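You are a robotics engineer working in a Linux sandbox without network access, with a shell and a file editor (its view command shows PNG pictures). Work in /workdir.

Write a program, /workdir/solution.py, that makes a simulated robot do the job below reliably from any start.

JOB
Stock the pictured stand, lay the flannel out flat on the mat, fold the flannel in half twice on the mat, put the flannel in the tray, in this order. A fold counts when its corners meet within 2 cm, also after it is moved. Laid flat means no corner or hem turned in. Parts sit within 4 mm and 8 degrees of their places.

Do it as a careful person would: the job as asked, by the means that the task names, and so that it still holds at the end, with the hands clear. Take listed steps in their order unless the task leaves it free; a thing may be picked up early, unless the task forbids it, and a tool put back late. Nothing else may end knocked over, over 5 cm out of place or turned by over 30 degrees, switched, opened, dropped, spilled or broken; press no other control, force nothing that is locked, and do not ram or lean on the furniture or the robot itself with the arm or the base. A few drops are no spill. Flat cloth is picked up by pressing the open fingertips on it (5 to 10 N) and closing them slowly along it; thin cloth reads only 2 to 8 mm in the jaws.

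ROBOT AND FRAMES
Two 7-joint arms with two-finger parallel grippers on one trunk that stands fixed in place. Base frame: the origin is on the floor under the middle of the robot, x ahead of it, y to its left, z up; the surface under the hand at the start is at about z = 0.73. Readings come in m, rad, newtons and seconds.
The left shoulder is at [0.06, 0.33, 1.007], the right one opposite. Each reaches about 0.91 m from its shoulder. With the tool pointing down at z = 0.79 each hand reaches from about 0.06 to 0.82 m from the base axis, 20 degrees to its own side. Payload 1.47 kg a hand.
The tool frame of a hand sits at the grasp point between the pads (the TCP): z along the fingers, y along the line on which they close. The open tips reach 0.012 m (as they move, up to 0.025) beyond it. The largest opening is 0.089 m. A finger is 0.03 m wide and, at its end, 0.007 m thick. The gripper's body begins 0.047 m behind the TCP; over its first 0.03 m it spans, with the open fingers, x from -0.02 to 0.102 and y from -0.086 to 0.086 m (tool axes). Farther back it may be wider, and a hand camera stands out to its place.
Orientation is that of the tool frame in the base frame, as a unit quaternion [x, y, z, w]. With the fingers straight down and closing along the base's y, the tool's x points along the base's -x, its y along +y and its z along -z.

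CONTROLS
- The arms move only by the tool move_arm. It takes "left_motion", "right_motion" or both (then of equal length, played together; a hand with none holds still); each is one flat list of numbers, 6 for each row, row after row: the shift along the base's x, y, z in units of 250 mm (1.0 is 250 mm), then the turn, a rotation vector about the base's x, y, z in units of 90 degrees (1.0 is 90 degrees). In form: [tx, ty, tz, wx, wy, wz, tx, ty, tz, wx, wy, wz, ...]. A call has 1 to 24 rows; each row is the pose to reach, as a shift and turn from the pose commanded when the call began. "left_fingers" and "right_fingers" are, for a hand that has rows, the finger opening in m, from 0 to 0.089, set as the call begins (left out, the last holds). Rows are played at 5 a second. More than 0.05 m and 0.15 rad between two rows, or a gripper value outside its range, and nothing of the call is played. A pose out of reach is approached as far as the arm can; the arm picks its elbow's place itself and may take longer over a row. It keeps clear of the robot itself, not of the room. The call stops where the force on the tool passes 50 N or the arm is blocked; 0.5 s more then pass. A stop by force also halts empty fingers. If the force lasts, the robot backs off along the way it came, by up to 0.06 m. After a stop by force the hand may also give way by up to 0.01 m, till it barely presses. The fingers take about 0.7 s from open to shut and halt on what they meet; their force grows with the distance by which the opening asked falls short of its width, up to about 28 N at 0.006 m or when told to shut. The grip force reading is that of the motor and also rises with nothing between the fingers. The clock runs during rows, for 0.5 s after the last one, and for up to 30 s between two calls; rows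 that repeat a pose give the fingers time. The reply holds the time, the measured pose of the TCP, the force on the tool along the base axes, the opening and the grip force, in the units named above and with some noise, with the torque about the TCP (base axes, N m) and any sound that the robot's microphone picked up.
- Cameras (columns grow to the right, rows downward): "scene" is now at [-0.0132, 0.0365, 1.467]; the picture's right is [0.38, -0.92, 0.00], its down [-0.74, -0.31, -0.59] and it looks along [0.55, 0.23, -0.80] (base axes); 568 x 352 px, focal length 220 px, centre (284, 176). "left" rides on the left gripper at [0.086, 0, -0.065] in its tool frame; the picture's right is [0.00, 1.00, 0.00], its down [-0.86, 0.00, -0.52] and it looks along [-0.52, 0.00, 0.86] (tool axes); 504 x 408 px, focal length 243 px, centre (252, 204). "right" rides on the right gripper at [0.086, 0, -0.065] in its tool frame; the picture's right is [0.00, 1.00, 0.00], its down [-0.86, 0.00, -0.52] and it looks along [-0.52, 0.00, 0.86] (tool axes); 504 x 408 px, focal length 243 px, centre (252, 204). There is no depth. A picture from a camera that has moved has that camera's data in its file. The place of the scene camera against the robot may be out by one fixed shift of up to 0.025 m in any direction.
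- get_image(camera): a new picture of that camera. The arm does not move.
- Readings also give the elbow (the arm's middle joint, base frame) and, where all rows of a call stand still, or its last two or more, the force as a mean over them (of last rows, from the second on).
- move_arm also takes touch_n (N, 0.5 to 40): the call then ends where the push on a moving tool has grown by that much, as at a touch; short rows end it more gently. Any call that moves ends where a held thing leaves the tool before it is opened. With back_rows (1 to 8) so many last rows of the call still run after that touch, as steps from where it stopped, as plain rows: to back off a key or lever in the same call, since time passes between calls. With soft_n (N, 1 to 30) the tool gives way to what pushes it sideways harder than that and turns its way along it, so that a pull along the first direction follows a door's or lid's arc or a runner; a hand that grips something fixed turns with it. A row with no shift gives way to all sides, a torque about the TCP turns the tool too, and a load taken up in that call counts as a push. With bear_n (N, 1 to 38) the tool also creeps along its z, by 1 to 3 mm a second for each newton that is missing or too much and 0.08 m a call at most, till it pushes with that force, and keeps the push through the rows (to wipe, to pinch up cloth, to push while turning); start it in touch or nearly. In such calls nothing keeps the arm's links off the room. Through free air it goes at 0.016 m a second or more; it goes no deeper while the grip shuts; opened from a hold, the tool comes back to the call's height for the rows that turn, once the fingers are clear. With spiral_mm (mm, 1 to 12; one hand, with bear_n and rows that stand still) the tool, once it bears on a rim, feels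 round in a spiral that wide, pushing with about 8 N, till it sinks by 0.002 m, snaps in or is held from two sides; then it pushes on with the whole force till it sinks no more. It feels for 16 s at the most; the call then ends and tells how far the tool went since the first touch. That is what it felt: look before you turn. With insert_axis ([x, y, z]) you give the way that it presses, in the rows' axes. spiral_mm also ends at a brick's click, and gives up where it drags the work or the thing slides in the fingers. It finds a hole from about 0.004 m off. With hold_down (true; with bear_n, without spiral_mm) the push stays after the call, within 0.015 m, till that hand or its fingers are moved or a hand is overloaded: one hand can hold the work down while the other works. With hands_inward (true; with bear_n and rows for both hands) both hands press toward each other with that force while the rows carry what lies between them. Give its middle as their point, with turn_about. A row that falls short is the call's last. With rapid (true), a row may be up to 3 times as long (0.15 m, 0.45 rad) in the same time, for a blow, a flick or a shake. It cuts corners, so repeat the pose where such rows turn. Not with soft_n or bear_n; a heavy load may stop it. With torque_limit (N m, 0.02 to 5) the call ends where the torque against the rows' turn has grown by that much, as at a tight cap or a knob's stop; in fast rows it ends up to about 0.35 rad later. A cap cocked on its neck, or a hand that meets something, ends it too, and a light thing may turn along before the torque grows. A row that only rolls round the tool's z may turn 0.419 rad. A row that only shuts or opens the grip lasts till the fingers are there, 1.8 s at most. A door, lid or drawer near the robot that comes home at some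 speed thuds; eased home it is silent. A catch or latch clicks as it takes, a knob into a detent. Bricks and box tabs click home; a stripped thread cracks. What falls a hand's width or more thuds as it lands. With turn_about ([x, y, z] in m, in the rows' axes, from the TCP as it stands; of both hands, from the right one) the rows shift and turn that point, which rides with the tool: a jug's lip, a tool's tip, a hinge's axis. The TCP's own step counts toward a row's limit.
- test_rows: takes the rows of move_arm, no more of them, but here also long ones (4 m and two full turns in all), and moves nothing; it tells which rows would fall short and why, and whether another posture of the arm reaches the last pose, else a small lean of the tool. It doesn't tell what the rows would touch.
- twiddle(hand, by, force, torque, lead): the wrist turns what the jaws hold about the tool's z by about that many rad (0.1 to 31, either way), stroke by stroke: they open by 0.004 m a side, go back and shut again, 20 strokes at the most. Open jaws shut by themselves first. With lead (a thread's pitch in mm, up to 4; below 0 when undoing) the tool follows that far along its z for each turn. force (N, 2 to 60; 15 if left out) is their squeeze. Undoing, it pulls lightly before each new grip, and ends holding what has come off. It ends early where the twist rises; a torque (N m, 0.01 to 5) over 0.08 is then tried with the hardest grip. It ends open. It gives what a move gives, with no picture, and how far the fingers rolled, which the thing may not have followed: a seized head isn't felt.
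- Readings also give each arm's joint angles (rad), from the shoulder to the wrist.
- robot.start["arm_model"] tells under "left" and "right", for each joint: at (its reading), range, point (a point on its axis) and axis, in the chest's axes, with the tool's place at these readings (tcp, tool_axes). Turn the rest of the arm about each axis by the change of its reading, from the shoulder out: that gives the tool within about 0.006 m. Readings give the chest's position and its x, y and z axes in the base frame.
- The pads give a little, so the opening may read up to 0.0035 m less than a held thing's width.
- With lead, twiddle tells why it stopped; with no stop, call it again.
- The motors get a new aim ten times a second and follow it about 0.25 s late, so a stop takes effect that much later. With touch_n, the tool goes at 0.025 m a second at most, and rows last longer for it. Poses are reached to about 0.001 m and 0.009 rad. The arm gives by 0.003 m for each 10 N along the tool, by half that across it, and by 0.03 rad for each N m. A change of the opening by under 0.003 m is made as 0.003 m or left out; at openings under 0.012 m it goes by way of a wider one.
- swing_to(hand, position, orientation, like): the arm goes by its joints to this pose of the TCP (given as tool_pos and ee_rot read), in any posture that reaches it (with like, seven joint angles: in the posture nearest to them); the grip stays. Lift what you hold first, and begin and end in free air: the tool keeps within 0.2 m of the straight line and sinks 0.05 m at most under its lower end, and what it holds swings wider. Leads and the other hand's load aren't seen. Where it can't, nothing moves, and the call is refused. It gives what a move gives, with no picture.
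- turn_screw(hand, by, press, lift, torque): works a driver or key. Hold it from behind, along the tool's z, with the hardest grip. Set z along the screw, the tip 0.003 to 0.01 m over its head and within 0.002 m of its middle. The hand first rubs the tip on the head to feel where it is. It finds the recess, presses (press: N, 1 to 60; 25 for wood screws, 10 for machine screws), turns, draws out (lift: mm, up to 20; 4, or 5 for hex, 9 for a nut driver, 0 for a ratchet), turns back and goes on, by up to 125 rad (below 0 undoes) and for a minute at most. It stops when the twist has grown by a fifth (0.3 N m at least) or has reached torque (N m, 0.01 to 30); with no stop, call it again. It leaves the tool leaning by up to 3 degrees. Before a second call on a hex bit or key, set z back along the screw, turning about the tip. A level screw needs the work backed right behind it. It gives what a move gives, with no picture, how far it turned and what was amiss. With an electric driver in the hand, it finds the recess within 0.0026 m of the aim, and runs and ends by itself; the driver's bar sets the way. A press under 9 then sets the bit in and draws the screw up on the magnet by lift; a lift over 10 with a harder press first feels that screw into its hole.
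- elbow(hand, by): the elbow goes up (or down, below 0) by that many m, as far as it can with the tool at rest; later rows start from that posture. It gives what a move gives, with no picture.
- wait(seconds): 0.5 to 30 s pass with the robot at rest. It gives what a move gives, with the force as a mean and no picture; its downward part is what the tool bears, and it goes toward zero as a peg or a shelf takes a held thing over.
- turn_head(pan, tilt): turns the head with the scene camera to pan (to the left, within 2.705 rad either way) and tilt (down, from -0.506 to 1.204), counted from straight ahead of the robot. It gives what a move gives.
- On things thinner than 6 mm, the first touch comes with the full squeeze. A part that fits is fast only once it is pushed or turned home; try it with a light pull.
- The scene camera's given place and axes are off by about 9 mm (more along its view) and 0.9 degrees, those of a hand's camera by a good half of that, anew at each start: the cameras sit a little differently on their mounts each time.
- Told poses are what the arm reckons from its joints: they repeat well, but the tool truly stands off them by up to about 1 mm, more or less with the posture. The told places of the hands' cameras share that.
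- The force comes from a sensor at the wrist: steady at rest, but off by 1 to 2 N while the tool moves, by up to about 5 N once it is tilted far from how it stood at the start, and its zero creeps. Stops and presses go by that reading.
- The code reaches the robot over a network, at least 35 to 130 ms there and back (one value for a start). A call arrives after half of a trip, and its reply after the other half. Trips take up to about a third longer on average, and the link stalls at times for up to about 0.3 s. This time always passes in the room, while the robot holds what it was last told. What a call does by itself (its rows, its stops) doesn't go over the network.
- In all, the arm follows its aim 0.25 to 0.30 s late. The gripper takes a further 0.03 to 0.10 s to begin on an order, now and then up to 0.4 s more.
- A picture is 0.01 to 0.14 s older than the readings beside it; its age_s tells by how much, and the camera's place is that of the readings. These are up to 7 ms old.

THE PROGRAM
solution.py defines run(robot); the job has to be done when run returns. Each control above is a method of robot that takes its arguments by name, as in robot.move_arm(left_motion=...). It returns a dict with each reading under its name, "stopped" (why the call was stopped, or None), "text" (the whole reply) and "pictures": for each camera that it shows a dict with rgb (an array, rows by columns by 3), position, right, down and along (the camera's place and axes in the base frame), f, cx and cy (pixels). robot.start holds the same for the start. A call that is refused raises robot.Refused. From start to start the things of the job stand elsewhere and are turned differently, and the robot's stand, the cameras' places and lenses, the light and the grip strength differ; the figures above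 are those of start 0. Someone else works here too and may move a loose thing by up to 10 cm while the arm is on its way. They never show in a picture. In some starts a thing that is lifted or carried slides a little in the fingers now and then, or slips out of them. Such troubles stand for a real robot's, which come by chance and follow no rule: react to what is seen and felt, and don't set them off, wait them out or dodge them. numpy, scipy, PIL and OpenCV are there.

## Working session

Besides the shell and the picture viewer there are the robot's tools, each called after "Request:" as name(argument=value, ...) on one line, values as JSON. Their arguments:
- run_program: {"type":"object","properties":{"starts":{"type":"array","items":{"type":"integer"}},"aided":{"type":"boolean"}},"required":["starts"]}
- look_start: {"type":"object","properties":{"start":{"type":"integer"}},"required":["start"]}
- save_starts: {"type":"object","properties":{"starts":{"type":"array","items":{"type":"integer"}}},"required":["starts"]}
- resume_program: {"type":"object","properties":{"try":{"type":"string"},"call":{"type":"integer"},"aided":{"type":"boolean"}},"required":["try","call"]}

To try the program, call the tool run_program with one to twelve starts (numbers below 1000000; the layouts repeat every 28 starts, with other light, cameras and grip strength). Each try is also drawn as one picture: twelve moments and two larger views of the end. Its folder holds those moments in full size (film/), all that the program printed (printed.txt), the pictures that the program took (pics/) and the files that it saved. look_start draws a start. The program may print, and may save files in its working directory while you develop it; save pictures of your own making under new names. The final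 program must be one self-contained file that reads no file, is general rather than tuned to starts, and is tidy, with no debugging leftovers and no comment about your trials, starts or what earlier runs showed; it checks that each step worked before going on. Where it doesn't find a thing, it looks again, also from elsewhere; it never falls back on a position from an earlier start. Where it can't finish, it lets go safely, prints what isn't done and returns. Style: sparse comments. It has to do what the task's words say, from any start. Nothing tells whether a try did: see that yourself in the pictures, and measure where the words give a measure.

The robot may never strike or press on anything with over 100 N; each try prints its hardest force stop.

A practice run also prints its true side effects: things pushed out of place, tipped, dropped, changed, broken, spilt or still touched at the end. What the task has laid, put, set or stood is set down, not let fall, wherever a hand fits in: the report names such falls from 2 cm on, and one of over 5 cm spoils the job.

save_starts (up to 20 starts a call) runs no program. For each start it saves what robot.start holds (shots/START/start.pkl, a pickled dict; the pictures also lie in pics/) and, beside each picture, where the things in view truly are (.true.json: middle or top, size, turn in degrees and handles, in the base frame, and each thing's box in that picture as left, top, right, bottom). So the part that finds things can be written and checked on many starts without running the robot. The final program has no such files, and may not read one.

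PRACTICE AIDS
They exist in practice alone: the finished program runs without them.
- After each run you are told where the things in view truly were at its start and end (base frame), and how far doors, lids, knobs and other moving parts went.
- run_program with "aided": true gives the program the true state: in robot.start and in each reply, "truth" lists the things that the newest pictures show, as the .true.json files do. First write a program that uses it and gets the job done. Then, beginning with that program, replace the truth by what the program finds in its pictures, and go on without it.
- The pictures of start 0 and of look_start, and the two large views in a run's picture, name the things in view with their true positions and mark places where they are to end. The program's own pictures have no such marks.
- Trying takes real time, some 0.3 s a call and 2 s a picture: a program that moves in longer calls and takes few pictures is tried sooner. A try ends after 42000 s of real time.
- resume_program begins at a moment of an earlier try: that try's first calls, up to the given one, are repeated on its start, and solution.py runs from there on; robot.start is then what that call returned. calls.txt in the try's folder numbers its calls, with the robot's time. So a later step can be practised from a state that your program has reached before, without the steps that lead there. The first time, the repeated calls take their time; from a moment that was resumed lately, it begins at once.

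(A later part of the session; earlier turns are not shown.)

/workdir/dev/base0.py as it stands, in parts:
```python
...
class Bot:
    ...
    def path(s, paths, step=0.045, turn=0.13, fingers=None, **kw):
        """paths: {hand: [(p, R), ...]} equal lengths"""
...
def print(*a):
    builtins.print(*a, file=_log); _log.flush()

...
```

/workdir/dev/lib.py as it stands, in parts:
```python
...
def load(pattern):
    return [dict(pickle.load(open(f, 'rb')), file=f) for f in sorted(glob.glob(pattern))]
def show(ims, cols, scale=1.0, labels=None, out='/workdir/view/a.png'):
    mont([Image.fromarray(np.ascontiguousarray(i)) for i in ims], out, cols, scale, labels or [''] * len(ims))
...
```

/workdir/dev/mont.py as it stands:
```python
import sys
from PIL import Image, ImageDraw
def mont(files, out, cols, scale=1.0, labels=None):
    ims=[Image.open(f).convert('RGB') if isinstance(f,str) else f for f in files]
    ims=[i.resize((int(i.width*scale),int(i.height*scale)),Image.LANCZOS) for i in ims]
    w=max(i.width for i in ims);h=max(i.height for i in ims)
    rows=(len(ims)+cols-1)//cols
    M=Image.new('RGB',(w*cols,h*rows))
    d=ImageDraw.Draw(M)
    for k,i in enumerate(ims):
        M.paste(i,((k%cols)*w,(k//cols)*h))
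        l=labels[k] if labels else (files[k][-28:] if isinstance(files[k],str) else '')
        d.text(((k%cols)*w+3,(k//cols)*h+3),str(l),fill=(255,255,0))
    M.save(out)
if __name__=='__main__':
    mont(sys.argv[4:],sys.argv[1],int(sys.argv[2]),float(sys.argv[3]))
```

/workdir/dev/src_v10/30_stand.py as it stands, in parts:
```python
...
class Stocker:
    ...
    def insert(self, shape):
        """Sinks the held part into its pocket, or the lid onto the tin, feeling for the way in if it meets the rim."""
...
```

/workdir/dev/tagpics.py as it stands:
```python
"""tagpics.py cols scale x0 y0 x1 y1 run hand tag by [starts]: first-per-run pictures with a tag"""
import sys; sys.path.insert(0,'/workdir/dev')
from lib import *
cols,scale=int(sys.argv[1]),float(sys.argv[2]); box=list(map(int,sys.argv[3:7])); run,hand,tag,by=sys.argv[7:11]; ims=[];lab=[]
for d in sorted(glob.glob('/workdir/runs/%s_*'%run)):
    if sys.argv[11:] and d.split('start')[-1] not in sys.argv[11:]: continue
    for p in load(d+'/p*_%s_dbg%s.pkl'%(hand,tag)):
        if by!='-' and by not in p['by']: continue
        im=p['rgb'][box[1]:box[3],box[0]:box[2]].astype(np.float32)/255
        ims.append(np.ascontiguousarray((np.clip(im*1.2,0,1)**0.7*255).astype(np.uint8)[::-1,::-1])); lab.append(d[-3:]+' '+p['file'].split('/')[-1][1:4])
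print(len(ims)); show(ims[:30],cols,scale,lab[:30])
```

Request:
run_program(starts=[448,449,450,451,452,453,455,460,462,467,470,473], aided=true)

```text
start 448: the program ran to its end; ended at 510 s after 305 calls; force stops 0; side effects: none; picture: runs/062_start448/film.png
truly, at the start (base frame, m): polishing stand middle [0.632, 0.645, 0.751], turned -30.0 degrees; wax tin middle [0.445, 0.584, 0.756], turned -62.0 degrees; buffing block middle [0.362, 0.487, 0.756], turned -48.0 degrees; rouge bar middle [0.512, 0.53, 0.767], turned 122.0 degrees; wax tin lid middle [0.322, 0.665, 0.745], turned 9.0 degrees; flannel middle [0.484, 0.218, 0.748], its own corners [[0.351, 0.205, 0.731], [0.416, 0.176, 0.731], [0.568, 0.163, 0.731], [0.491, 0.354, 0.731]], 30% lying open; mat top [0.5, 0.245, 0.73], turned -90.0 degrees; cloth tray top [0.451, -0.131, 0.734], turned -93.0 degrees; polishing board middle [0.478, 0.598, 0.735], turned -92.0 degrees; tray middle [0.451, -0.131, 0.741], turned -93.0 degrees
truly, at the end (base frame, m): polishing stand middle [0.56, 0.646, 0.751], turned -31.0 degrees; wax tin middle [0.445, 0.584, 0.756], turned -62.0 degrees; buffing block middle [0.362, 0.487, 0.756], turned -48.0 degrees; rouge bar middle [0.512, 0.53, 0.767], turned 122.0 degrees; wax tin lid middle [0.322, 0.665, 0.745], turned 9.0 degrees; flannel middle [0.442, -0.134, 0.737], its own corners [[0.524, -0.214, 0.739], [0.52, -0.211, 0.735], [0.514, -0.218, 0.738], [0.525, -0.207, 0.74]], 26% lying open; mat top [0.5, 0.245, 0.73], turned -90.0 degrees; cloth tray top [0.451, -0.131, 0.734], turned -93.0 degrees; tray middle [0.451, -0.131, 0.741], turned -93.0 degrees; polishing board middle [0.478, 0.598, 0.735], turned -92.0 degrees
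flat 3.5 g3.7 g3.1 u101.5/s47.4/b16 2301 o0.69 z1,1,1,28 >0 t=143
flat 1.8 g2.7 g4.4 u21.7/s12.4/b6 3210 o0.96 z11,9,1,1 >0 t=219
flat 0.7 g2.7 g2.0 u-0.5/s7.3/b3 c3.7 c1.2 2301 o1.00 z1,1,14,5 >1 t=309
fold1 g2.4,2.4 v1 170,343 P6,9 far1,-9 near0,0 z1,1,1,7 >2 t=360
fold2 g3.7 g4.4 hang139,145,145,134 v11 A19 x-3,0,-2,-17 y-8,0,-3,-8 z4,4,2,1 >3 t=441
stow g3.1,4.8 hang135,149,151,149 v1 A16 x-11,0,-1,-5 y-11,0,-7,-4 z8,10,9,5 >4 t=510
end t=510

start 449: the program ran to its end; ended at 464 s after 277 calls; force stops 0; side effects: none; picture: runs/062_start449/film.png
truly, at the start (base frame, m): polishing stand middle [0.599, 0.567, 0.751], turned 71.0 degrees; wax tin middle [0.383, 0.609, 0.756], turned 141.0 degrees; buffing block middle [0.365, 0.518, 0.759], turned -33.0 degrees; rouge bar middle [0.282, 0.482, 0.767], turned 13.0 degrees; wax tin lid middle [0.297, 0.602, 0.745], turned -105.0 degrees; flannel middle [0.48, 0.206, 0.754], its own corners [[0.367, 0.249, 0.739], [0.41, 0.187, 0.731], [0.529, 0.117, 0.736], [0.544, 0.308, 0.732]], 19% lying open; mat top [0.45, 0.195, 0.73], turned -90.0 degrees; cloth tray top [0.414, -0.075, 0.734], turned -67.0 degrees; tray middle [0.414, -0.075, 0.741], turned -67.0 degrees
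truly, at the end (base frame, m): polishing stand middle [0.555, 0.528, 0.751], turned 70.0 degrees; wax tin middle [0.383, 0.609, 0.756], turned 141.0 degrees; buffing block middle [0.365, 0.518, 0.759], turned -33.0 degrees; rouge bar middle [0.282, 0.482, 0.767], turned 13.0 degrees; wax tin lid middle [0.297, 0.602, 0.745], turned -105.0 degrees; flannel middle [0.41, -0.119, 0.737], its own corners [[0.494, -0.198, 0.738], [0.495, -0.191, 0.738], [0.479, -0.197, 0.743], [0.489, -0.195, 0.736]], 26% lying open; mat top [0.45, 0.195, 0.73], turned -90.0 degrees; cloth tray top [0.41, -0.116, 0.734], turned -88.0 degrees; polishing board middle [0.428, 0.519, 0.735], turned -95.0 degrees; tray middle [0.41, -0.116, 0.741], turned -88.0 degrees
flat 2.3 g2.4 g3.2 u127.7/s45.0/b8 1301 o0.74 z5,16,1,5 >0 t=173
flat 1.4 g2.8 g2.8 u8.0/s1.7/b6 c4.0 c5.3 2103 o0.98 z3,10,10,1 >1 t=255
fold1 g2.4,2.4 v1 171,342 P4,9 far-4,-8 near-1,3 z2,1,1,3 >2 t=311
fold2 g3.8 g4.6 hang134,143,145,136 v11 A15 x-6,0,-3,-14 y-4,0,-1,-4 z8,4,3,1 >3 t=392
stow g3.5,4.9 hang129,150,151,148 v1 A18 x-16,0,-1,-6 y-6,0,-7,-4 z13,8,8,6 >4 t=464
end t=464

start 450: the program ran to its end; ended at 716 s after 413 calls; force stops 0; side effects: none; picture: runs/062_start450/film.png
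truly, at the start (base frame, m): polishing stand middle [0.592, 0.573, 0.751], turned -136.0 degrees; wax tin middle [0.395, 0.549, 0.756], turned -3.0 degrees; buffing block middle [0.389, 0.421, 0.756], turned -62.0 degrees; rouge bar middle [0.267, 0.687, 0.741], turned 6.0 degrees; wax tin lid middle [0.273, 0.497, 0.745], turned 4.0 degrees; flannel middle [0.453, 0.226, 0.751], its own corners [[0.32, 0.219, 0.733], [0.379, 0.179, 0.731], [0.519, 0.161, 0.731], [0.471, 0.356, 0.731]], 28% lying open; mat top [0.45, 0.195, 0.73], turned -90.0 degrees; cloth tray top [0.437, -0.099, 0.734], turned -80.0 degrees; tray middle [0.437, -0.099, 0.741], turned -80.0 degrees; leaflet middle [0.753, 0.24, 0.863], turned -93.0 degrees
truly, at the end (base frame, m): polishing stand middle [0.529, 0.561, 0.751], turned -125.0 degrees; wax tin middle [0.395, 0.549, 0.756], turned -3.0 degrees; buffing block middle [0.389, 0.421, 0.756], turned -62.0 degrees; rouge bar middle [0.267, 0.687, 0.741], turned 6.0 degrees; wax tin lid middle [0.273, 0.497, 0.745], turned 4.0 degrees; flannel middle [0.429, -0.139, 0.738], its own corners [[0.508, -0.218, 0.736], [0.521, -0.205, 0.736], [0.522, -0.208, 0.737], [0.504, -0.216, 0.747]], 26% lying open; mat top [0.45, 0.195, 0.73], turned -90.0 degrees; cloth tray top [0.437, -0.139, 0.734], turned -89.0 degrees; polishing board middle [0.428, 0.541, 0.735], turned -89.0 degrees; tray middle [0.437, -0.139, 0.741], turned -89.0 degrees
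flat 2.8 g2.0 g2.7 u16.9/s14.1/b7 2301 o0.98 z1,1,1,5 >0 t=197
flat 0.6 g2.7 g2.7 u0.2/s2.5/b3 c0.7 c12.5 3210 o0.98 z12,11,10,1 >0 t=284
flat 0.4 g2.7 g2.0 u3.0/s10.2/b5 2301 o1.00 z1,1,10,1 >0 t=361
flat 0.8 g2.4 u3.4/s8.3/b5 c2.3 c9.8 2301 o0.99 z1,1,11,1 >0 t=414
flat 1.3 g2.4 g2.4 u-0.8/s8.0/b3 c4.2 c3.8 3210 o1.00 z4,11,12,1 >1 t=499
fold1 g2.4,2.4 v1 170,343 P9,11 far-7,1 near-2,-9 z9,1,1,1 >2 t=556
fold2 g3.6 g4.1 hang130,148,147,136 v01 A21 x-18,0,-4,-20 y-3,0,5,-6 z12,2,1,2 >3 t=643
stow g4.1,4.8 hang131,153,154,145 v1 A23 x-18,0,-1,-14 y-8,0,3,-10 z17,7,6,6 >4 t=716
end t=716

start 451: the program ran to its end; ended at 852 s after 494 calls; force stops 0; side effects: purple cloth is still touched; picture: runs/062_start451/film.png
truly, at the start (base frame, m): polishing stand middle [0.585, 0.549, 0.751], turned 44.0 degrees; wax tin middle [0.429, 0.473, 0.756], turned -113.0 degrees; buffing block middle [0.282, 0.49, 0.759], turned 106.0 degrees; rouge bar middle [0.247, 0.432, 0.757], turned 57.0 degrees; wax tin lid middle [0.31, 0.637, 0.745], turned 153.0 degrees; flannel middle [0.464, 0.219, 0.754], its own corners [[0.339, 0.212, 0.735], [0.4, 0.179, 0.731], [0.556, 0.175, 0.731], [0.456, 0.347, 0.731]], 21% lying open; mat top [0.45, 0.195, 0.73], turned -90.0 degrees; cloth tray top [0.372, -0.139, 0.734], turned -96.0 degrees; polishing board middle [0.441, 0.546, 0.735], turned -87.0 degrees; leaflet middle [0.692, 0.118, 0.863], turned -96.0 degrees; tray middle [0.372, -0.139, 0.741], turned -96.0 degrees
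truly, at the end (base frame, m): polishing stand middle [0.55, 0.572, 0.751], turned 66.0 degrees; wax tin middle [0.429, 0.473, 0.756], turned -113.0 degrees; flannel middle [0.383, 0.211, 0.734], its own corners [[0.506, 0.061, 0.736], [0.24, 0.058, 0.747], [0.237, 0.382, 0.747], [0.486, 0.363, 0.731]], 87% lying open; mat top [0.45, 0.195, 0.73], turned -90.0 degrees; cloth tray top [0.373, -0.143, 0.734], turned -90.0 degrees; polishing board middle [0.441, 0.546, 0.735], turned -87.0 degrees; leaflet middle [0.723, 0.117, 0.863], turned -92.0 degrees; tray middle [0.373, -0.143, 0.741], turned -90.0 degrees
flat 2.4 g1.9 g9.6 u87.4/s18.6/b6 2301 o0.73 z1,1,34,4 >0 t=188
flat 0.9 g3.0 g3.0 u5.2/s5.9/b7 c1.1 c12.2 3210 o1.00 z13,15,1,1 >0 t=273
flat 1.9 g1.9 g3.0 u44.7/s15.6/b29 2301 o0.89 z1,3,25,1 >0 t=340
flat 3.4 g3.0 g3.0 u32.3/s8.7/b33 3210 o0.96 z1,15,15,7 >0 t=404
flat 0.7 g3.0 g3.7 u21.6/s2.2/b3 2301 o0.93 z1,8,5,1 >0 t=479
flat 0.3 g2.2 g3.0 u65.4/s9.8/b4 3210 o0.82 z1,2,16,1 >0 t=545
flat 0.9 g4.1 g3.0 u23.8/s6.9/b5 2301 o0.92 z1,1,18,1 >0 t=614
flat 0.6 g2.2 g3.7 u67.9/s11.0/b7 3210 o0.84 z1,3,8,1 >0 t=682
flat 1.5 g4.4 g3.0 u69.4/s24.4/b13 2301 o0.89 z1,2,19,1 >0 t=757
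flat 0.6 g3.3 g3.3 u42.7/s4.0/b20 3210 o0.91 z1,17,16,1 >0 t=822
end t=852

start 452: the program ran to its end; ended at 851 s after 490 calls; force stops 0; side effects: none; picture: runs/062_start452/film.png
truly, at the start (base frame, m): polishing stand middle [0.652, 0.614, 0.75], turned -10.0 degrees; wax tin middle [0.503, 0.516, 0.756], turned 178.0 degrees; buffing block middle [0.394, 0.469, 0.754], turned 103.0 degrees; rouge bar middle [0.299, 0.497, 0.757], turned 88.0 degrees; wax tin lid middle [0.302, 0.628, 0.743], turned -114.0 degrees; flannel middle [0.486, 0.227, 0.749], its own corners [[0.355, 0.249, 0.731], [0.403, 0.198, 0.731], [0.561, 0.151, 0.731], [0.536, 0.344, 0.732]], 27% lying open; mat top [0.5, 0.245, 0.73], turned -90.0 degrees; cloth tray top [0.496, -0.039, 0.734], turned -96.0 degrees; tray middle [0.496, -0.039, 0.741], turned -96.0 degrees; polishing board middle [0.476, 0.595, 0.735], turned -89.0 degrees
truly, at the end (base frame, m): polishing stand middle [0.555, 0.615, 0.751], turned -10.0 degrees; wax tin middle [0.503, 0.516, 0.756], turned 178.0 degrees; buffing block middle [0.394, 0.469, 0.754], turned 103.0 degrees; rouge bar middle [0.299, 0.497, 0.757], turned 88.0 degrees; wax tin lid middle [0.302, 0.628, 0.743], turned -114.0 degrees; flannel middle [0.492, -0.079, 0.737], its own corners [[0.581, -0.147, 0.737], [0.576, -0.153, 0.739], [0.57, -0.157, 0.735], [0.566, -0.158, 0.744]], 27% lying open; mat top [0.5, 0.245, 0.73], turned -90.0 degrees; cloth tray top [0.497, -0.08, 0.734], turned -91.0 degrees; tray middle [0.497, -0.08, 0.741], turned -91.0 degrees; polishing board middle [0.476, 0.595, 0.735], turned -89.0 degrees
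flat 3.3 g2.0 g3.2 u61.3/s16.7/b9 2301 o0.89 z1,1,1,11 >0 t=172
flat 1.2 g8.1 g2.9 u-0.5/s1.2/b6 c0.8 c10.3 3210 o1.00 z10,7,3,1 >0 t=258
flat 2.2 g2.3 u6.8/s2.3/b8 c1.1 c10.2 3210 o1.00 z10,6,1,1 >0 t=316
flat 2.3 g2.0 g2.3 u35.7/s5.6/b6 2301 o0.88 z3,1,4,14 >0 t=389
flat 0.0 g3.2 g2.9 u16.5/s19.0/b6 2301 o0.95 z2,1,15,15 >0 t=462
flat 0.6 g2.9 g2.9 u2.9/s3.3/b7 c1.8 c11.1 3210 o1.00 z12,9,1,1 >0 t=550
flat 2.6 g2.9 g2.9 u0.7/s6.7/b3 c4.5 c2.2 3012 o1.00 z1,12,10,6 >1 t=644
fold1 g2.3,2.3 v1 173,345 P7,14 far-6,-1 near-9,-8 z4,1,1,8 >2 t=700
fold2 g4.0 g4.4 hang131,144,141,136 v11 A18 x-8,0,-6,-18 y-1,0,5,-4 z8,2,2,1 >3 t=784
end t=851

start 453: the program ran to its end; ended at 546 s after 323 calls; force stops 0; side effects: none; picture: runs/062_start453/film.png
truly, at the start (base frame, m): polishing stand middle [0.535, 0.43, 0.751], turned -170.0 degrees; wax tin middle [0.579, 0.63, 0.756], turned -79.0 degrees; buffing block middle [0.313, 0.527, 0.759], turned -60.0 degrees; rouge bar middle [0.378, 0.465, 0.767], turned 94.0 degrees; wax tin lid middle [0.324, 0.616, 0.745], turned 105.0 degrees; flannel middle [0.459, 0.189, 0.75], its own corners [[0.328, 0.223, 0.74], [0.369, 0.171, 0.731], [0.485, 0.108, 0.731], [0.504, 0.307, 0.731]], 28% lying open; mat top [0.45, 0.195, 0.73], turned -90.0 degrees; cloth tray top [0.404, -0.158, 0.734], turned -117.0 degrees; tray middle [0.404, -0.158, 0.741], turned -117.0 degrees
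truly, at the end (base frame, m): polishing stand middle [0.517, 0.465, 0.751], turned 179.0 degrees; wax tin middle [0.579, 0.63, 0.756], turned -79.0 degrees; buffing block middle [0.313, 0.527, 0.759], turned -60.0 degrees; rouge bar middle [0.378, 0.465, 0.767], turned 94.0 degrees; wax tin lid middle [0.324, 0.616, 0.745], turned 105.0 degrees; flannel middle [0.397, -0.174, 0.737], its own corners [[0.445, -0.276, 0.741], [0.444, -0.273, 0.737], [0.435, -0.277, 0.741], [0.449, -0.27, 0.742]], 27% lying open; mat top [0.45, 0.195, 0.73], turned -90.0 degrees; cloth tray top [0.405, -0.177, 0.734], turned -112.0 degrees; tray middle [0.405, -0.177, 0.741], turned -112.0 degrees; polishing board middle [0.444, 0.544, 0.735], turned -96.0 degrees
flat 2.7 g2.0 g2.8 u14.9/s14.7/b6 2301 o0.97 z1,1,1,5 >0 t=165
flat 0.4 g2.8 g2.8 u0.2/s2.8/b4 c-0.0 c13.0 3210 o1.00 z12,10,9,1 >0 t=249
flat 1.1 g2.4 g2.8 u2.5/s7.2/b5 c0.8 c4.8 2301 o1.00 z1,1,10,1 >1 t=341
fold1 g2.4,2.4 v1 171,340 P4,6 far6,-2 near2,-3 z2,1,1,2 >2 t=393
fold2 g3.6 g4.4 hang121,125,124,119 v11 A14 x3,0,-1,-11 y-4,0,0,-3 z7,6,4,4 >3 t=474
stow g4.0,5.2 hang135,149,149,150 v1 A16 x-14,0,-4,-5 y-7,0,-6,-3 z11,12,11,7 >4 t=546
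end t=546

start 455: the program ran to its end; ended at 851 s after 458 calls; force stops 0; side effects: none; picture: runs/062_start455/film.png
truly, at the start (base frame, m): polishing stand middle [0.51, 0.739, 0.751], turned 68.0 degrees; wax tin middle [0.3, 0.522, 0.753], turned -128.0 degrees; buffing block middle [0.368, 0.649, 0.759], turned 68.0 degrees; rouge bar middle [0.317, 0.787, 0.741], turned -180.0 degrees; wax tin lid middle [0.258, 0.658, 0.745], turned -88.0 degrees; flannel middle [0.499, 0.252, 0.748], its own corners [[0.363, 0.293, 0.731], [0.414, 0.239, 0.731], [0.568, 0.157, 0.731], [0.559, 0.377, 0.731]], 32% lying open; mat top [0.45, 0.295, 0.73], turned -90.0 degrees; cloth tray top [0.398, -0.06, 0.734], turned -72.0 degrees; tray middle [0.398, -0.06, 0.741], turned -72.0 degrees
truly, at the end (base frame, m): polishing stand middle [0.513, 0.66, 0.751], turned 68.0 degrees; buffing block middle [0.368, 0.649, 0.759], turned 68.0 degrees; flannel middle [0.407, 0.27, 0.731], its own corners [[0.564, 0.092, 0.731], [0.255, 0.13, 0.752], [0.256, 0.448, 0.745], [0.581, 0.425, 0.739]], 99% lying open; mat top [0.45, 0.295, 0.73], turned -90.0 degrees; cloth tray top [0.397, -0.059, 0.734], turned -83.0 degrees; leaflet middle [0.782, 0.402, 0.863], turned -94.0 degrees; tray middle [0.397, -0.059, 0.741], turned -83.0 degrees; polishing board middle [0.425, 0.64, 0.735], turned -90.0 degrees
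flat 3.2 g2.8 g2.4 u39.0/s8.0/b17 2301 o0.87 z1,1,1,1 >0 t=167
flat 3.1 g2.8 g2.4 u5.3/s7.8/b6 c3.1 c10.0 3210 o0.99 z11,15,18,1 >0 t=246
flat 1.2 g2.8 g2.0 u11.2/s7.1/b13 2301 o1.00 z1,1,14,1 >0 t=331
flat 2.6 g2.8 g2.8 u23.8/s9.2/b11 3210 o0.99 z6,14,20,1 >0 t=401
flat 1.2 g2.0 g2.8 u12.5/s11.9/b16 2301 o1.00 z1,1,12,1 >0 t=477
flat 2.6 g2.8 g2.8 u26.1/s9.5/b14 3210 o0.99 z3,12,16,1 >0 t=553
flat 0.9 g2.8 g2.8 u7.4/s4.3/b16 2301 o1.00 z1,1,13,1 >0 t=630
flat 2.8 g2.8 g2.4 u20.2/s11.3/b11 3210 o0.99 z9,11,19,1 >0 t=698
flat 1.0 g2.4 g2.8 u15.0/s6.0/b15 2301 o1.00 z1,1,14,1 >0 t=770
flat 2.8 g2.8 g2.8 u17.6/s5.6/b13 3210 o0.99 z9,15,22,1 >0 t=846
end t=850

start 460: the program ran to its end; ended at 484 s after 293 calls; force stops 0; side effects: none; picture: runs/062_start460/film.png
truly, at the start (base frame, m): polishing stand middle [0.546, 0.595, 0.751], turned 61.0 degrees; wax tin middle [0.546, 0.438, 0.756], turned 180.0 degrees; buffing block middle [0.304, 0.421, 0.756], turned -12.0 degrees; rouge bar middle [0.373, 0.439, 0.767], turned 174.0 degrees; wax tin lid middle [0.29, 0.607, 0.745], turned 88.0 degrees; flannel middle [0.527, 0.182, 0.751], its own corners [[0.434, 0.247, 0.74], [0.448, 0.172, 0.731], [0.59, 0.1, 0.731], [0.574, 0.297, 0.731]], 20% lying open; mat top [0.45, 0.195, 0.73], turned -90.0 degrees; cloth tray top [0.436, -0.073, 0.734], turned -78.0 degrees; tray middle [0.436, -0.073, 0.741], turned -78.0 degrees; polishing board middle [0.408, 0.538, 0.735], turned -91.0 degrees; leaflet middle [0.766, 0.134, 0.863], turned -99.0 degrees
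truly, at the end (base frame, m): polishing stand middle [0.51, 0.567, 0.751], turned 49.0 degrees; wax tin middle [0.545, 0.439, 0.756], turned 179.0 degrees; buffing block middle [0.283, 0.419, 0.749], turned -95.0 degrees; rouge bar middle [0.372, 0.44, 0.767], turned 174.0 degrees; wax tin lid middle [0.29, 0.609, 0.745], turned 88.0 degrees; flannel middle [0.429, -0.113, 0.737], its own corners [[0.52, -0.185, 0.738], [0.517, -0.181, 0.737], [0.514, -0.183, 0.735], [0.507, -0.189, 0.74]], 27% lying open; mat top [0.45, 0.195, 0.73], turned -90.0 degrees; cloth tray top [0.436, -0.112, 0.734], turned -89.0 degrees; polishing board middle [0.408, 0.54, 0.735], turned -91.0 degrees; tray middle [0.436, -0.112, 0.741], turned -89.0 degrees
flat 2.3 g2.8 g3.2 u113.4/s21.1/b22 0321 o0.75 z1,6,1,1 >0 t=192
flat 2.0 g2.8 g2.8 u0.7/s2.8/b3 c1.3 c1.1 3012 o1.00 z2,12,12,1 >1 t=279
fold1 g2.4,2.4 v1 171,340 P7,9 far-6,1 near-8,-4 z5,1,1,2 >2 t=331
fold2 g4.0 g4.8 hang138,145,143,140 v11 A11 x-5,0,-4,-11 y0,0,6,-1 z8,3,3,1 >3 t=415
stow g4.4,6.4 hang129,148,146,148 v1 A14 x-13,0,-3,-6 y-4,0,4,2 z10,8,7,5 >4 t=484
end t=484

start 462: the program ran to its end; ended at 475 s after 295 calls; force stops 0; side effects: none; picture: runs/062_start462/film.png
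truly, at the start (base frame, m): polishing stand middle [0.581, 0.645, 0.75], turned 93.0 degrees; wax tin middle [0.422, 0.709, 0.753], turned 68.0 degrees; buffing block middle [0.413, 0.578, 0.759], turned 36.0 degrees; rouge bar middle [0.373, 0.502, 0.767], turned -65.0 degrees; wax tin lid middle [0.326, 0.588, 0.745], turned -116.0 degrees; flannel middle [0.475, 0.293, 0.751], its own corners [[0.346, 0.301, 0.735], [0.396, 0.266, 0.731], [0.542, 0.213, 0.731], [0.522, 0.406, 0.732]], 25% lying open; mat top [0.45, 0.245, 0.73], turned -90.0 degrees; cloth tray top [0.383, 0.001, 0.734], turned -97.0 degrees; tray middle [0.383, 0.001, 0.741], turned -97.0 degrees; polishing board middle [0.406, 0.593, 0.735], turned -93.0 degrees; leaflet middle [0.727, 0.257, 0.863], turned -90.0 degrees
truly, at the end (base frame, m): polishing stand middle [0.538, 0.605, 0.751], turned 93.0 degrees; wax tin middle [0.422, 0.709, 0.753], turned 68.0 degrees; buffing block middle [0.413, 0.578, 0.759], turned 36.0 degrees; rouge bar middle [0.373, 0.502, 0.767], turned -65.0 degrees; wax tin lid middle [0.326, 0.588, 0.745], turned -116.0 degrees; flannel middle [0.379, -0.041, 0.738], its own corners [[0.471, -0.103, 0.736], [0.474, -0.104, 0.741], [0.458, -0.123, 0.743], [0.456, -0.116, 0.735]], 28% lying open; mat top [0.45, 0.245, 0.73], turned -90.0 degrees; cloth tray top [0.383, -0.041, 0.734], turned -91.0 degrees; polishing board middle [0.406, 0.593, 0.735], turned -93.0 degrees; tray middle [0.383, -0.041, 0.741], turned -91.0 degrees
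flat 3.3 g2.0 g3.3 u97.0/s19.6/b10 2301 o0.71 z6,2,1,5 >0 t=189
flat 1.8 g2.9 g2.9 u2.6/s2.9/b6 c3.7 c5.3 2103 o1.00 z6,9,10,1 >1 t=271
fold1 g2.4,2.4 v1 170,344 P10,13 far0,-11 near0,-10 z8,1,1,1 >2 t=323
fold2 g3.5 g3.5 hang130,156,152,131 v01 A34 x-18,0,-6,-30 y-17,0,2,-16 z9,7,2,2 >3 t=406
stow g4.4,4.0 hang125,151,150,135 v0 A25 x-16,0,-3,-18 y-19,0,1,-12 z13,11,6,5 >4 t=475
end t=475

start 467: the program ran to its end; ended at 851 s after 471 calls; force stops 0; side effects: purple cloth is still touched; picture: runs/062_start467/film.png
truly, at the start (base frame, m): polishing stand middle [0.572, 0.571, 0.751], turned 75.0 degrees; wax tin middle [0.44, 0.71, 0.756], turned 8.0 degrees; buffing block middle [0.39, 0.601, 0.759], turned -10.0 degrees; flannel middle [0.528, 0.27, 0.754], its own corners [[0.41, 0.323, 0.735], [0.451, 0.265, 0.731], [0.589, 0.185, 0.731], [0.602, 0.365, 0.731]], 20% lying open; mat top [0.45, 0.295, 0.73], turned -90.0 degrees; cloth tray top [0.406, 0.062, 0.734], turned -92.0 degrees; polishing board middle [0.432, 0.623, 0.735], turned -87.0 degrees; tray middle [0.406, 0.062, 0.741], turned -92.0 degrees; leaflet middle [0.781, 0.188, 0.863], turned -101.0 degrees
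truly, at the end (base frame, m): polishing stand middle [0.552, 0.608, 0.751], turned 75.0 degrees; buffing block middle [0.389, 0.602, 0.759], turned -10.0 degrees; rouge bar middle [0.288, 0.552, 0.767], turned 152.0 degrees; flannel middle [0.425, 0.334, 0.731], its own corners [[0.258, 0.167, 0.734], [0.568, 0.189, 0.731], [0.591, 0.502, 0.731], [0.285, 0.495, 0.732]], 96% lying open; mat top [0.45, 0.295, 0.73], turned -90.0 degrees; cloth tray top [0.41, 0.023, 0.734], turned -91.0 degrees; polishing board middle [0.431, 0.624, 0.735], turned -88.0 degrees; tray middle [0.41, 0.023, 0.741], turned -91.0 degrees
flat 6.0 g2.1 u248.1/s96.5/b33 3002 o0.31 z3,4,4,1 >0 t=122
flat 2.9 g2.1 g3.2 u208.3/s48.6/b15 1201 o0.38 z4,6,1,4 >0 t=197
flat 4.0 g2.7 g2.3 u18.6/s11.7/b18 2103 o0.98 z9,15,5,1 >0 t=265
flat 1.0 g2.7 g2.3 u10.2/s8.0/b10 2103 o0.99 z9,11,6,1 >0 t=329
flat 2.3 g2.7 g2.3 u11.8/s8.0/b16 2301 o0.99 z1,12,6,1 >0 t=400
flat 3.5 g3.2 g2.7 u9.0/s9.9/b14 2301 o0.98 z1,5,4,1 >0 t=469
flat 3.1 g3.2 g2.7 u8.8/s3.4/b6 c8.1 2103 o0.99 z7,21,7,7 >0 t=544
flat 1.7 g2.7 g2.1 u14.9/s5.2/b19 2301 o0.99 z1,5,5,1 >0 t=619
flat 3.2 g2.7 g2.3 u20.0/s5.5/b17 2301 o0.99 z1,5,3,1 >0 t=686
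flat 2.6 g2.7 g3.2 u15.1/s5.8/b13 2103 o0.95 z27,20,8,7 >0 t=763
flat 1.7 g2.7 g2.1 u16.4/s10.7/b18 2301 o0.99 z1,5,4,1 >0 t=837
end t=851

start 470: the program ran to its end; ended at 850 s after 473 calls; force stops 0; side effects: none; picture: runs/062_start470/film.png
truly, at the start (base frame, m): polishing stand middle [0.606, 0.518, 0.751], turned -134.0 degrees; wax tin middle [0.446, 0.54, 0.754], turned -86.0 degrees; buffing block middle [0.292, 0.39, 0.755], turned -77.0 degrees; rouge bar middle [0.435, 0.456, 0.767], turned -171.0 degrees; wax tin lid middle [0.317, 0.488, 0.745], turned 132.0 degrees; flannel middle [0.44, 0.084, 0.749], its own corners [[0.307, 0.129, 0.734], [0.361, 0.061, 0.733], [0.498, 0.001, 0.731], [0.481, 0.194, 0.731]], 27% lying open; mat top [0.45, 0.145, 0.73], turned -90.0 degrees; cloth tray top [0.42, -0.125, 0.734], turned -101.0 degrees; polishing board middle [0.468, 0.429, 0.735], turned -81.0 degrees; tray middle [0.42, -0.125, 0.741], turned -101.0 degrees; leaflet middle [0.73, 0.031, 0.863], turned -97.0 degrees
truly, at the end (base frame, m): polishing stand middle [0.553, 0.474, 0.751], turned -122.0 degrees; wax tin middle [0.446, 0.541, 0.754], turned -86.0 degrees; buffing block middle [0.291, 0.39, 0.755], turned -78.0 degrees; rouge bar middle [0.435, 0.456, 0.767], turned -171.0 degrees; wax tin lid middle [0.317, 0.488, 0.745], turned 132.0 degrees; flannel middle [0.396, 0.176, 0.732], its own corners [[0.531, 0.37, 0.741], [0.218, 0.293, 0.737], [0.265, -0.022, 0.731], [0.587, 0.042, 0.744]], 98% lying open; mat top [0.45, 0.145, 0.73], turned -90.0 degrees; cloth tray top [0.418, -0.165, 0.734], turned -89.0 degrees; tray middle [0.418, -0.165, 0.741], turned -89.0 degrees; polishing board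 middle [0.469, 0.429, 0.735], turned -81.0 degrees
flat 2.8 g1.9 g2.8 u16.1/s10.9/b10 2301 o0.97 z1,1,1,20 >0 t=199
flat 1.9 g2.8 g2.8 u10.8/s2.0/b16 3210 o0.98 z11,11,1,16 >0 t=274
flat 1.1 g2.8 g2.8 u10.7/s0.7/b10 0321 o1.00 z13,2,1,1 >0 t=356
flat 2.3 g11.5 g2.5 u11.2/s0.7/b15 0123 o1.00 z11,19,5,5 >0 t=419
flat 1.0 g2.8 g2.8 u16.3/s1.2/b16 1032 o1.00 z1,10,12,2 >0 t=493
flat 2.1 g1.9 u13.5/s3.9/b15 1032 o0.99 z1,10,13,3 >0 t=540
flat 1.3 g2.5 g2.8 u7.0/s4.9/b11 0321 o0.99 z8,1,3,1 >0 t=606
flat 2.1 g1.9 g0.0 g3.7 u16.7/s11.5/b8 1032 o0.95 z1,9,7,3 >0 t=694
flat 2.2 g2.8 g2.8 u62.9/s31.9/b19 1230 o0.89 z21,8,10,1 >0 t=778
end t=850

start 473: the program ran to its end; ended at 855 s after 501 calls; force stops 0; side effects: none; picture: runs/062_start473/film.png
truly, at the start (base frame, m): polishing stand middle [0.594, 0.561, 0.751], turned -80.0 degrees; wax tin middle [0.322, 0.442, 0.756], turned -27.0 degrees; buffing block middle [0.47, 0.442, 0.759], turned -103.0 degrees; rouge bar middle [0.372, 0.628, 0.767], turned 69.0 degrees; wax tin lid middle [0.277, 0.555, 0.744], turned -14.0 degrees; flannel middle [0.433, 0.182, 0.754], its own corners [[0.319, 0.221, 0.743], [0.352, 0.161, 0.731], [0.495, 0.105, 0.731], [0.474, 0.294, 0.737]], 19% lying open; mat top [0.45, 0.195, 0.73], turned -90.0 degrees; cloth tray top [0.415, -0.053, 0.734], turned -109.0 degrees; tray middle [0.415, -0.053, 0.741], turned -109.0 degrees; polishing board middle [0.443, 0.516, 0.735], turned -98.0 degrees; leaflet middle [0.808, 0.148, 0.863], turned -86.0 degrees
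truly, at the end (base frame, m): polishing stand middle [0.566, 0.518, 0.751], turned -79.0 degrees; wax tin middle [0.322, 0.442, 0.756], turned -27.0 degrees; buffing block middle [0.47, 0.442, 0.759], turned -103.0 degrees; rouge bar middle [0.372, 0.628, 0.767], turned 69.0 degrees; wax tin lid middle [0.277, 0.555, 0.744], turned -14.0 degrees; flannel middle [0.386, 0.176, 0.734], its own corners [[0.466, 0.092, 0.742], [0.461, 0.097, 0.731], [0.458, 0.092, 0.731], [0.444, 0.086, 0.735]], 27% lying open; mat top [0.45, 0.195, 0.73], turned -90.0 degrees; cloth tray top [0.418, -0.086, 0.734], turned -92.0 degrees; polishing board middle [0.443, 0.516, 0.735], turned -98.0 degrees; tray middle [0.418, -0.086, 0.741], turned -92.0 degrees
flat 2.0 g2.1 g3.2 u14.7/s7.9/b10 2301 o0.98 z1,1,1,5 >0 t=175
flat 1.3 g2.8 g2.8 u15.2/s13.8/b6 3210 o0.96 z13,10,7,1 >0 t=251
flat 1.6 g2.8 g2.8 u7.2/s2.1/b7 2301 o0.96 z39,10,12,10 >0 t=330
flat 1.6 g2.8 g2.8 u-1.7/s0.0/b4 c6.8 2103 o1.00 z10,8,7,7 >0 t=399
flat 0.9 g2.8 g2.1 u2.9/s1.3/b5 c4.8 c24.7 1032 o1.00 z20,1,7,8 >0 t=488
flat 0.6 g2.4 g2.4 u17.2/s8.8/b14 0123 o0.98 z12,3,1,1 >0 t=566
flat 1.0 g2.1 g2.4 u0.9/s1.1/b4 c13.2 0321 o1.00 z15,11,5,14 >0 t=632
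flat 0.8 g2.8 g2.4 u-0.2/s2.0/b4 c3.3 c4.1 0123 o1.00 z14,7,12,1 >1 t=713
fold1 g2.4,2.4 v1 173,346 P10,15 far5,-10 near1,-10 z11,1,3,1 >2 t=763
fold2 g4.6 g4.9 hang134,134,137,128 v11 A24 x5,0,-3,-17 y-5,0,-5,-11 z12,1,1,5 >3 t=847
end t=855
```

```bash
cd /workdir; cat > dev/q4.py <<'EOF'
import sys; sys.path.insert(0,'/workdir/dev')
from lib import *
ims=[];lab=[]
for s in sys.argv[4:]:
    d='/workdir/runs/%s_start%s'%(sys.argv[1],s)
    P=sorted(load(d+'/p*_view_of.pkl'),key=lambda p:int(p['file'].split('/p')[-1].split('_')[0]))
    for p in P:
        if p['by'][1] in ('_frun','run') and 'Clearer' not in str(p['by']):
            ims.append((np.clip(p['rgb']/255.*1.1,0,1)**0.8*255).astype(np.uint8)); lab.append(s+' '+p['file'].split('/p')[-1][:3])
print(len(ims)); show(ims,int(sys.argv[2]),float(sys.argv[3]),lab)
EOF
python3 dev/q4.py 062 4 0.75 451
```

```text
14
```

View /workdir/view/a.png

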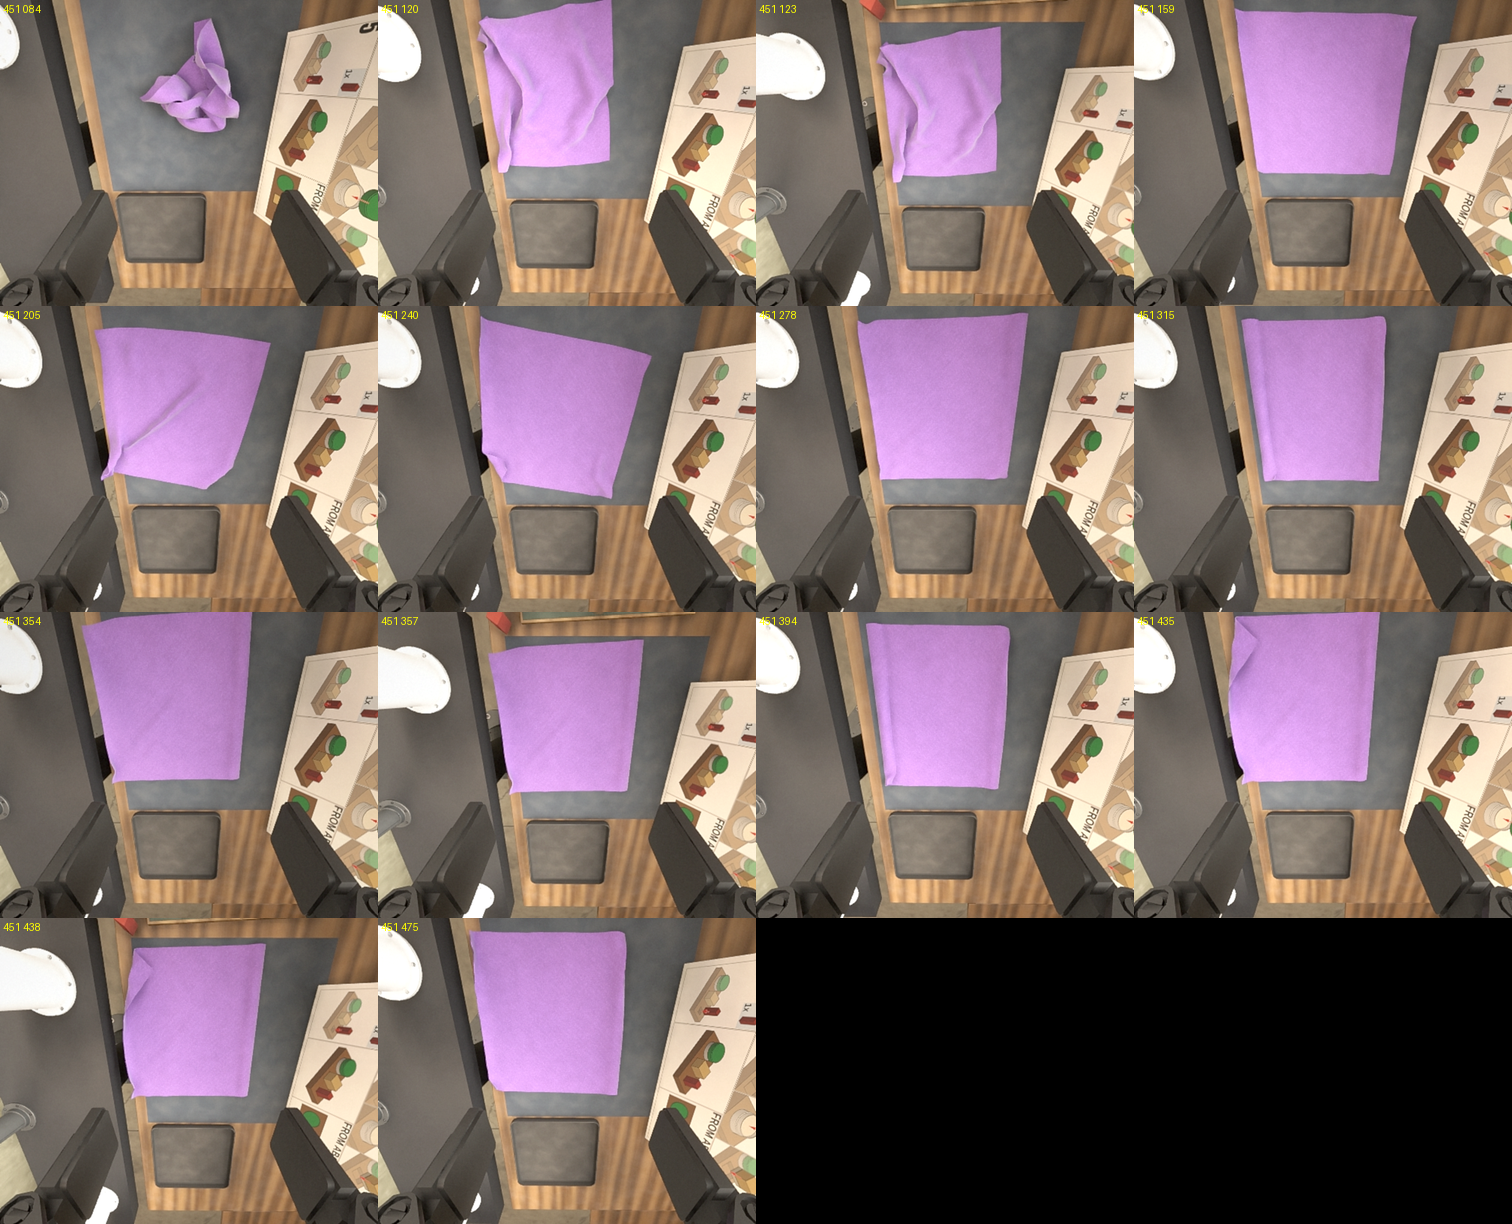

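```bash
cd /workdir; python3 dev/tagpics.py 6 2.0 190 130 320 330 060 right shut stow
```

```text
0Traceback (most recent call last):
  File "/workdir/dev/tagpics.py", line 11, in <module>
    print(len(ims)); show(ims[:30],cols,scale,lab[:30])
                     ~~~~^^^^^^^^^^^^^^^^^^^^^^^^^^^^^^
  File "/workdir/dev/lib.py", line 12, in show
    mont([Image.fromarray(np.ascontiguousarray(i)) for i in ims], out, cols, scale, labels or [''] * len(ims))
    ~~~~^^^^^^^^^^^^^^^^^^^^^^^^^^^^^^^^^^^^^^^^^^^^^^^^^^^^^^^^^^^^^^^^^^^^^^^^^^^^^^^^^^^^^^^^^^^^^^^^^^^^^^
  File "/workdir/dev/mont.py", line 6, in mont
    w=max(i.width for i in ims);h=max(i.height for i in ims)
ValueError: max() iterable argument is empty
```

```bash
cd /workdir; python3 dev/tagpics.py 6 2.0 190 130 320 330 060 right shut take_up;  python3 dev/tagpics.py 6 2.0 190 130 320 330 060 right high stow
```

```text
0
12Traceback (most recent call last):
  File "/workdir/dev/tagpics.py", line 11, in <module>
    print(len(ims)); show(ims[:30],cols,scale,lab[:30])
                     ~~~~^^^^^^^^^^^^^^^^^^^^^^^^^^^^^^
  File "/workdir/dev/lib.py", line 12, in show
    mont([Image.fromarray(np.ascontiguousarray(i)) for i in ims], out, cols, scale, labels or [''] * len(ims))
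    ~~~~^^^^^^^^^^^^^^^^^^^^^^^^^^^^^^^^^^^^^^^^^^^^^^^^^^^^^^^^^^^^^^^^^^^^^^^^^^^^^^^^^^^^^^^^^^^^^^^^^^^^^^
  File "/workdir/dev/mont.py", line 6, in mont
    w=max(i.width for i in ims);h=max(i.height for i in ims)
ValueError: max() iterable argument is empty
```

View /workdir/view/a.png

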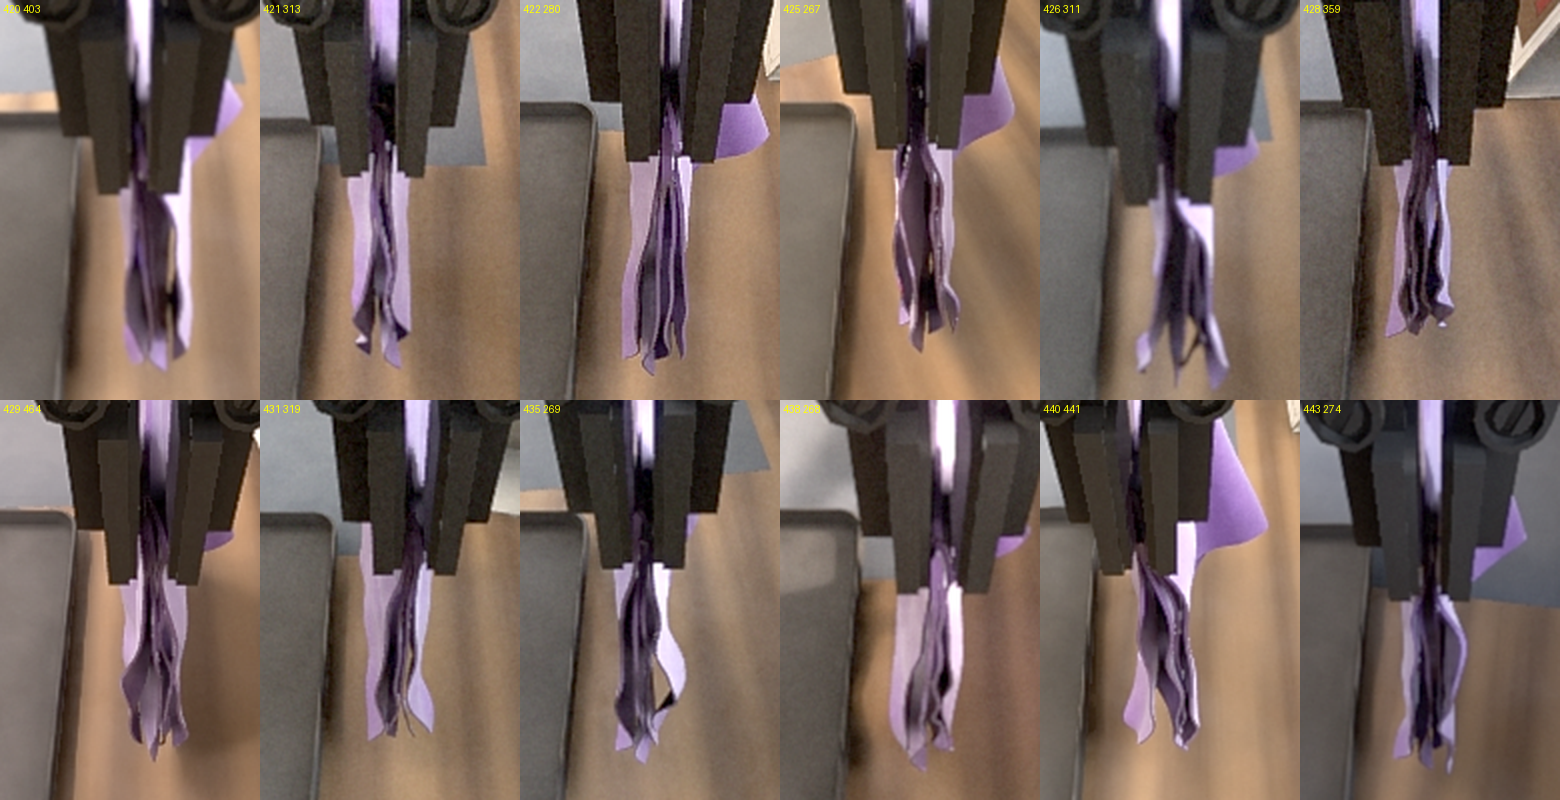

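```bash
cd /workdir; cat > dev/q5.py <<'EOF'
import sys; sys.path.insert(0,'/workdir/dev')
from lib import *
ims=[];lab=[]
run=sys.argv[1]
for tag,k in (('shut',0),('high',1),('down',1)):
  for s in sys.argv[2:]:
    d='/workdir/runs/%s_start%s'%(run,s)
    P=[p for p in load(d+'/p*_right_dbg%s.pkl'%tag)]
    P=[p for p in P if tag!='shut' or 'take_layers' in p['by'] or '_layers' in p['by']]
    if len(P)<=k: continue
    p=P[k]; im=p['rgb'][160:300,215:295].astype(np.float32)/255
    im=cv2.resize((np.clip(im*1.5,0,1)**0.55*255).astype(np.uint8)[::-1,::-1],None,fx=2.4,fy=2.4,interpolation=cv2.INTER_CUBIC)
    ims.append(im); lab.append(s+' '+tag)
show(ims,len(sys.argv[2:]),1,lab)
EOF
python3 dev/q5.py 062 453 460 473 448 449 452 450 462
```

```text
(no output)
```

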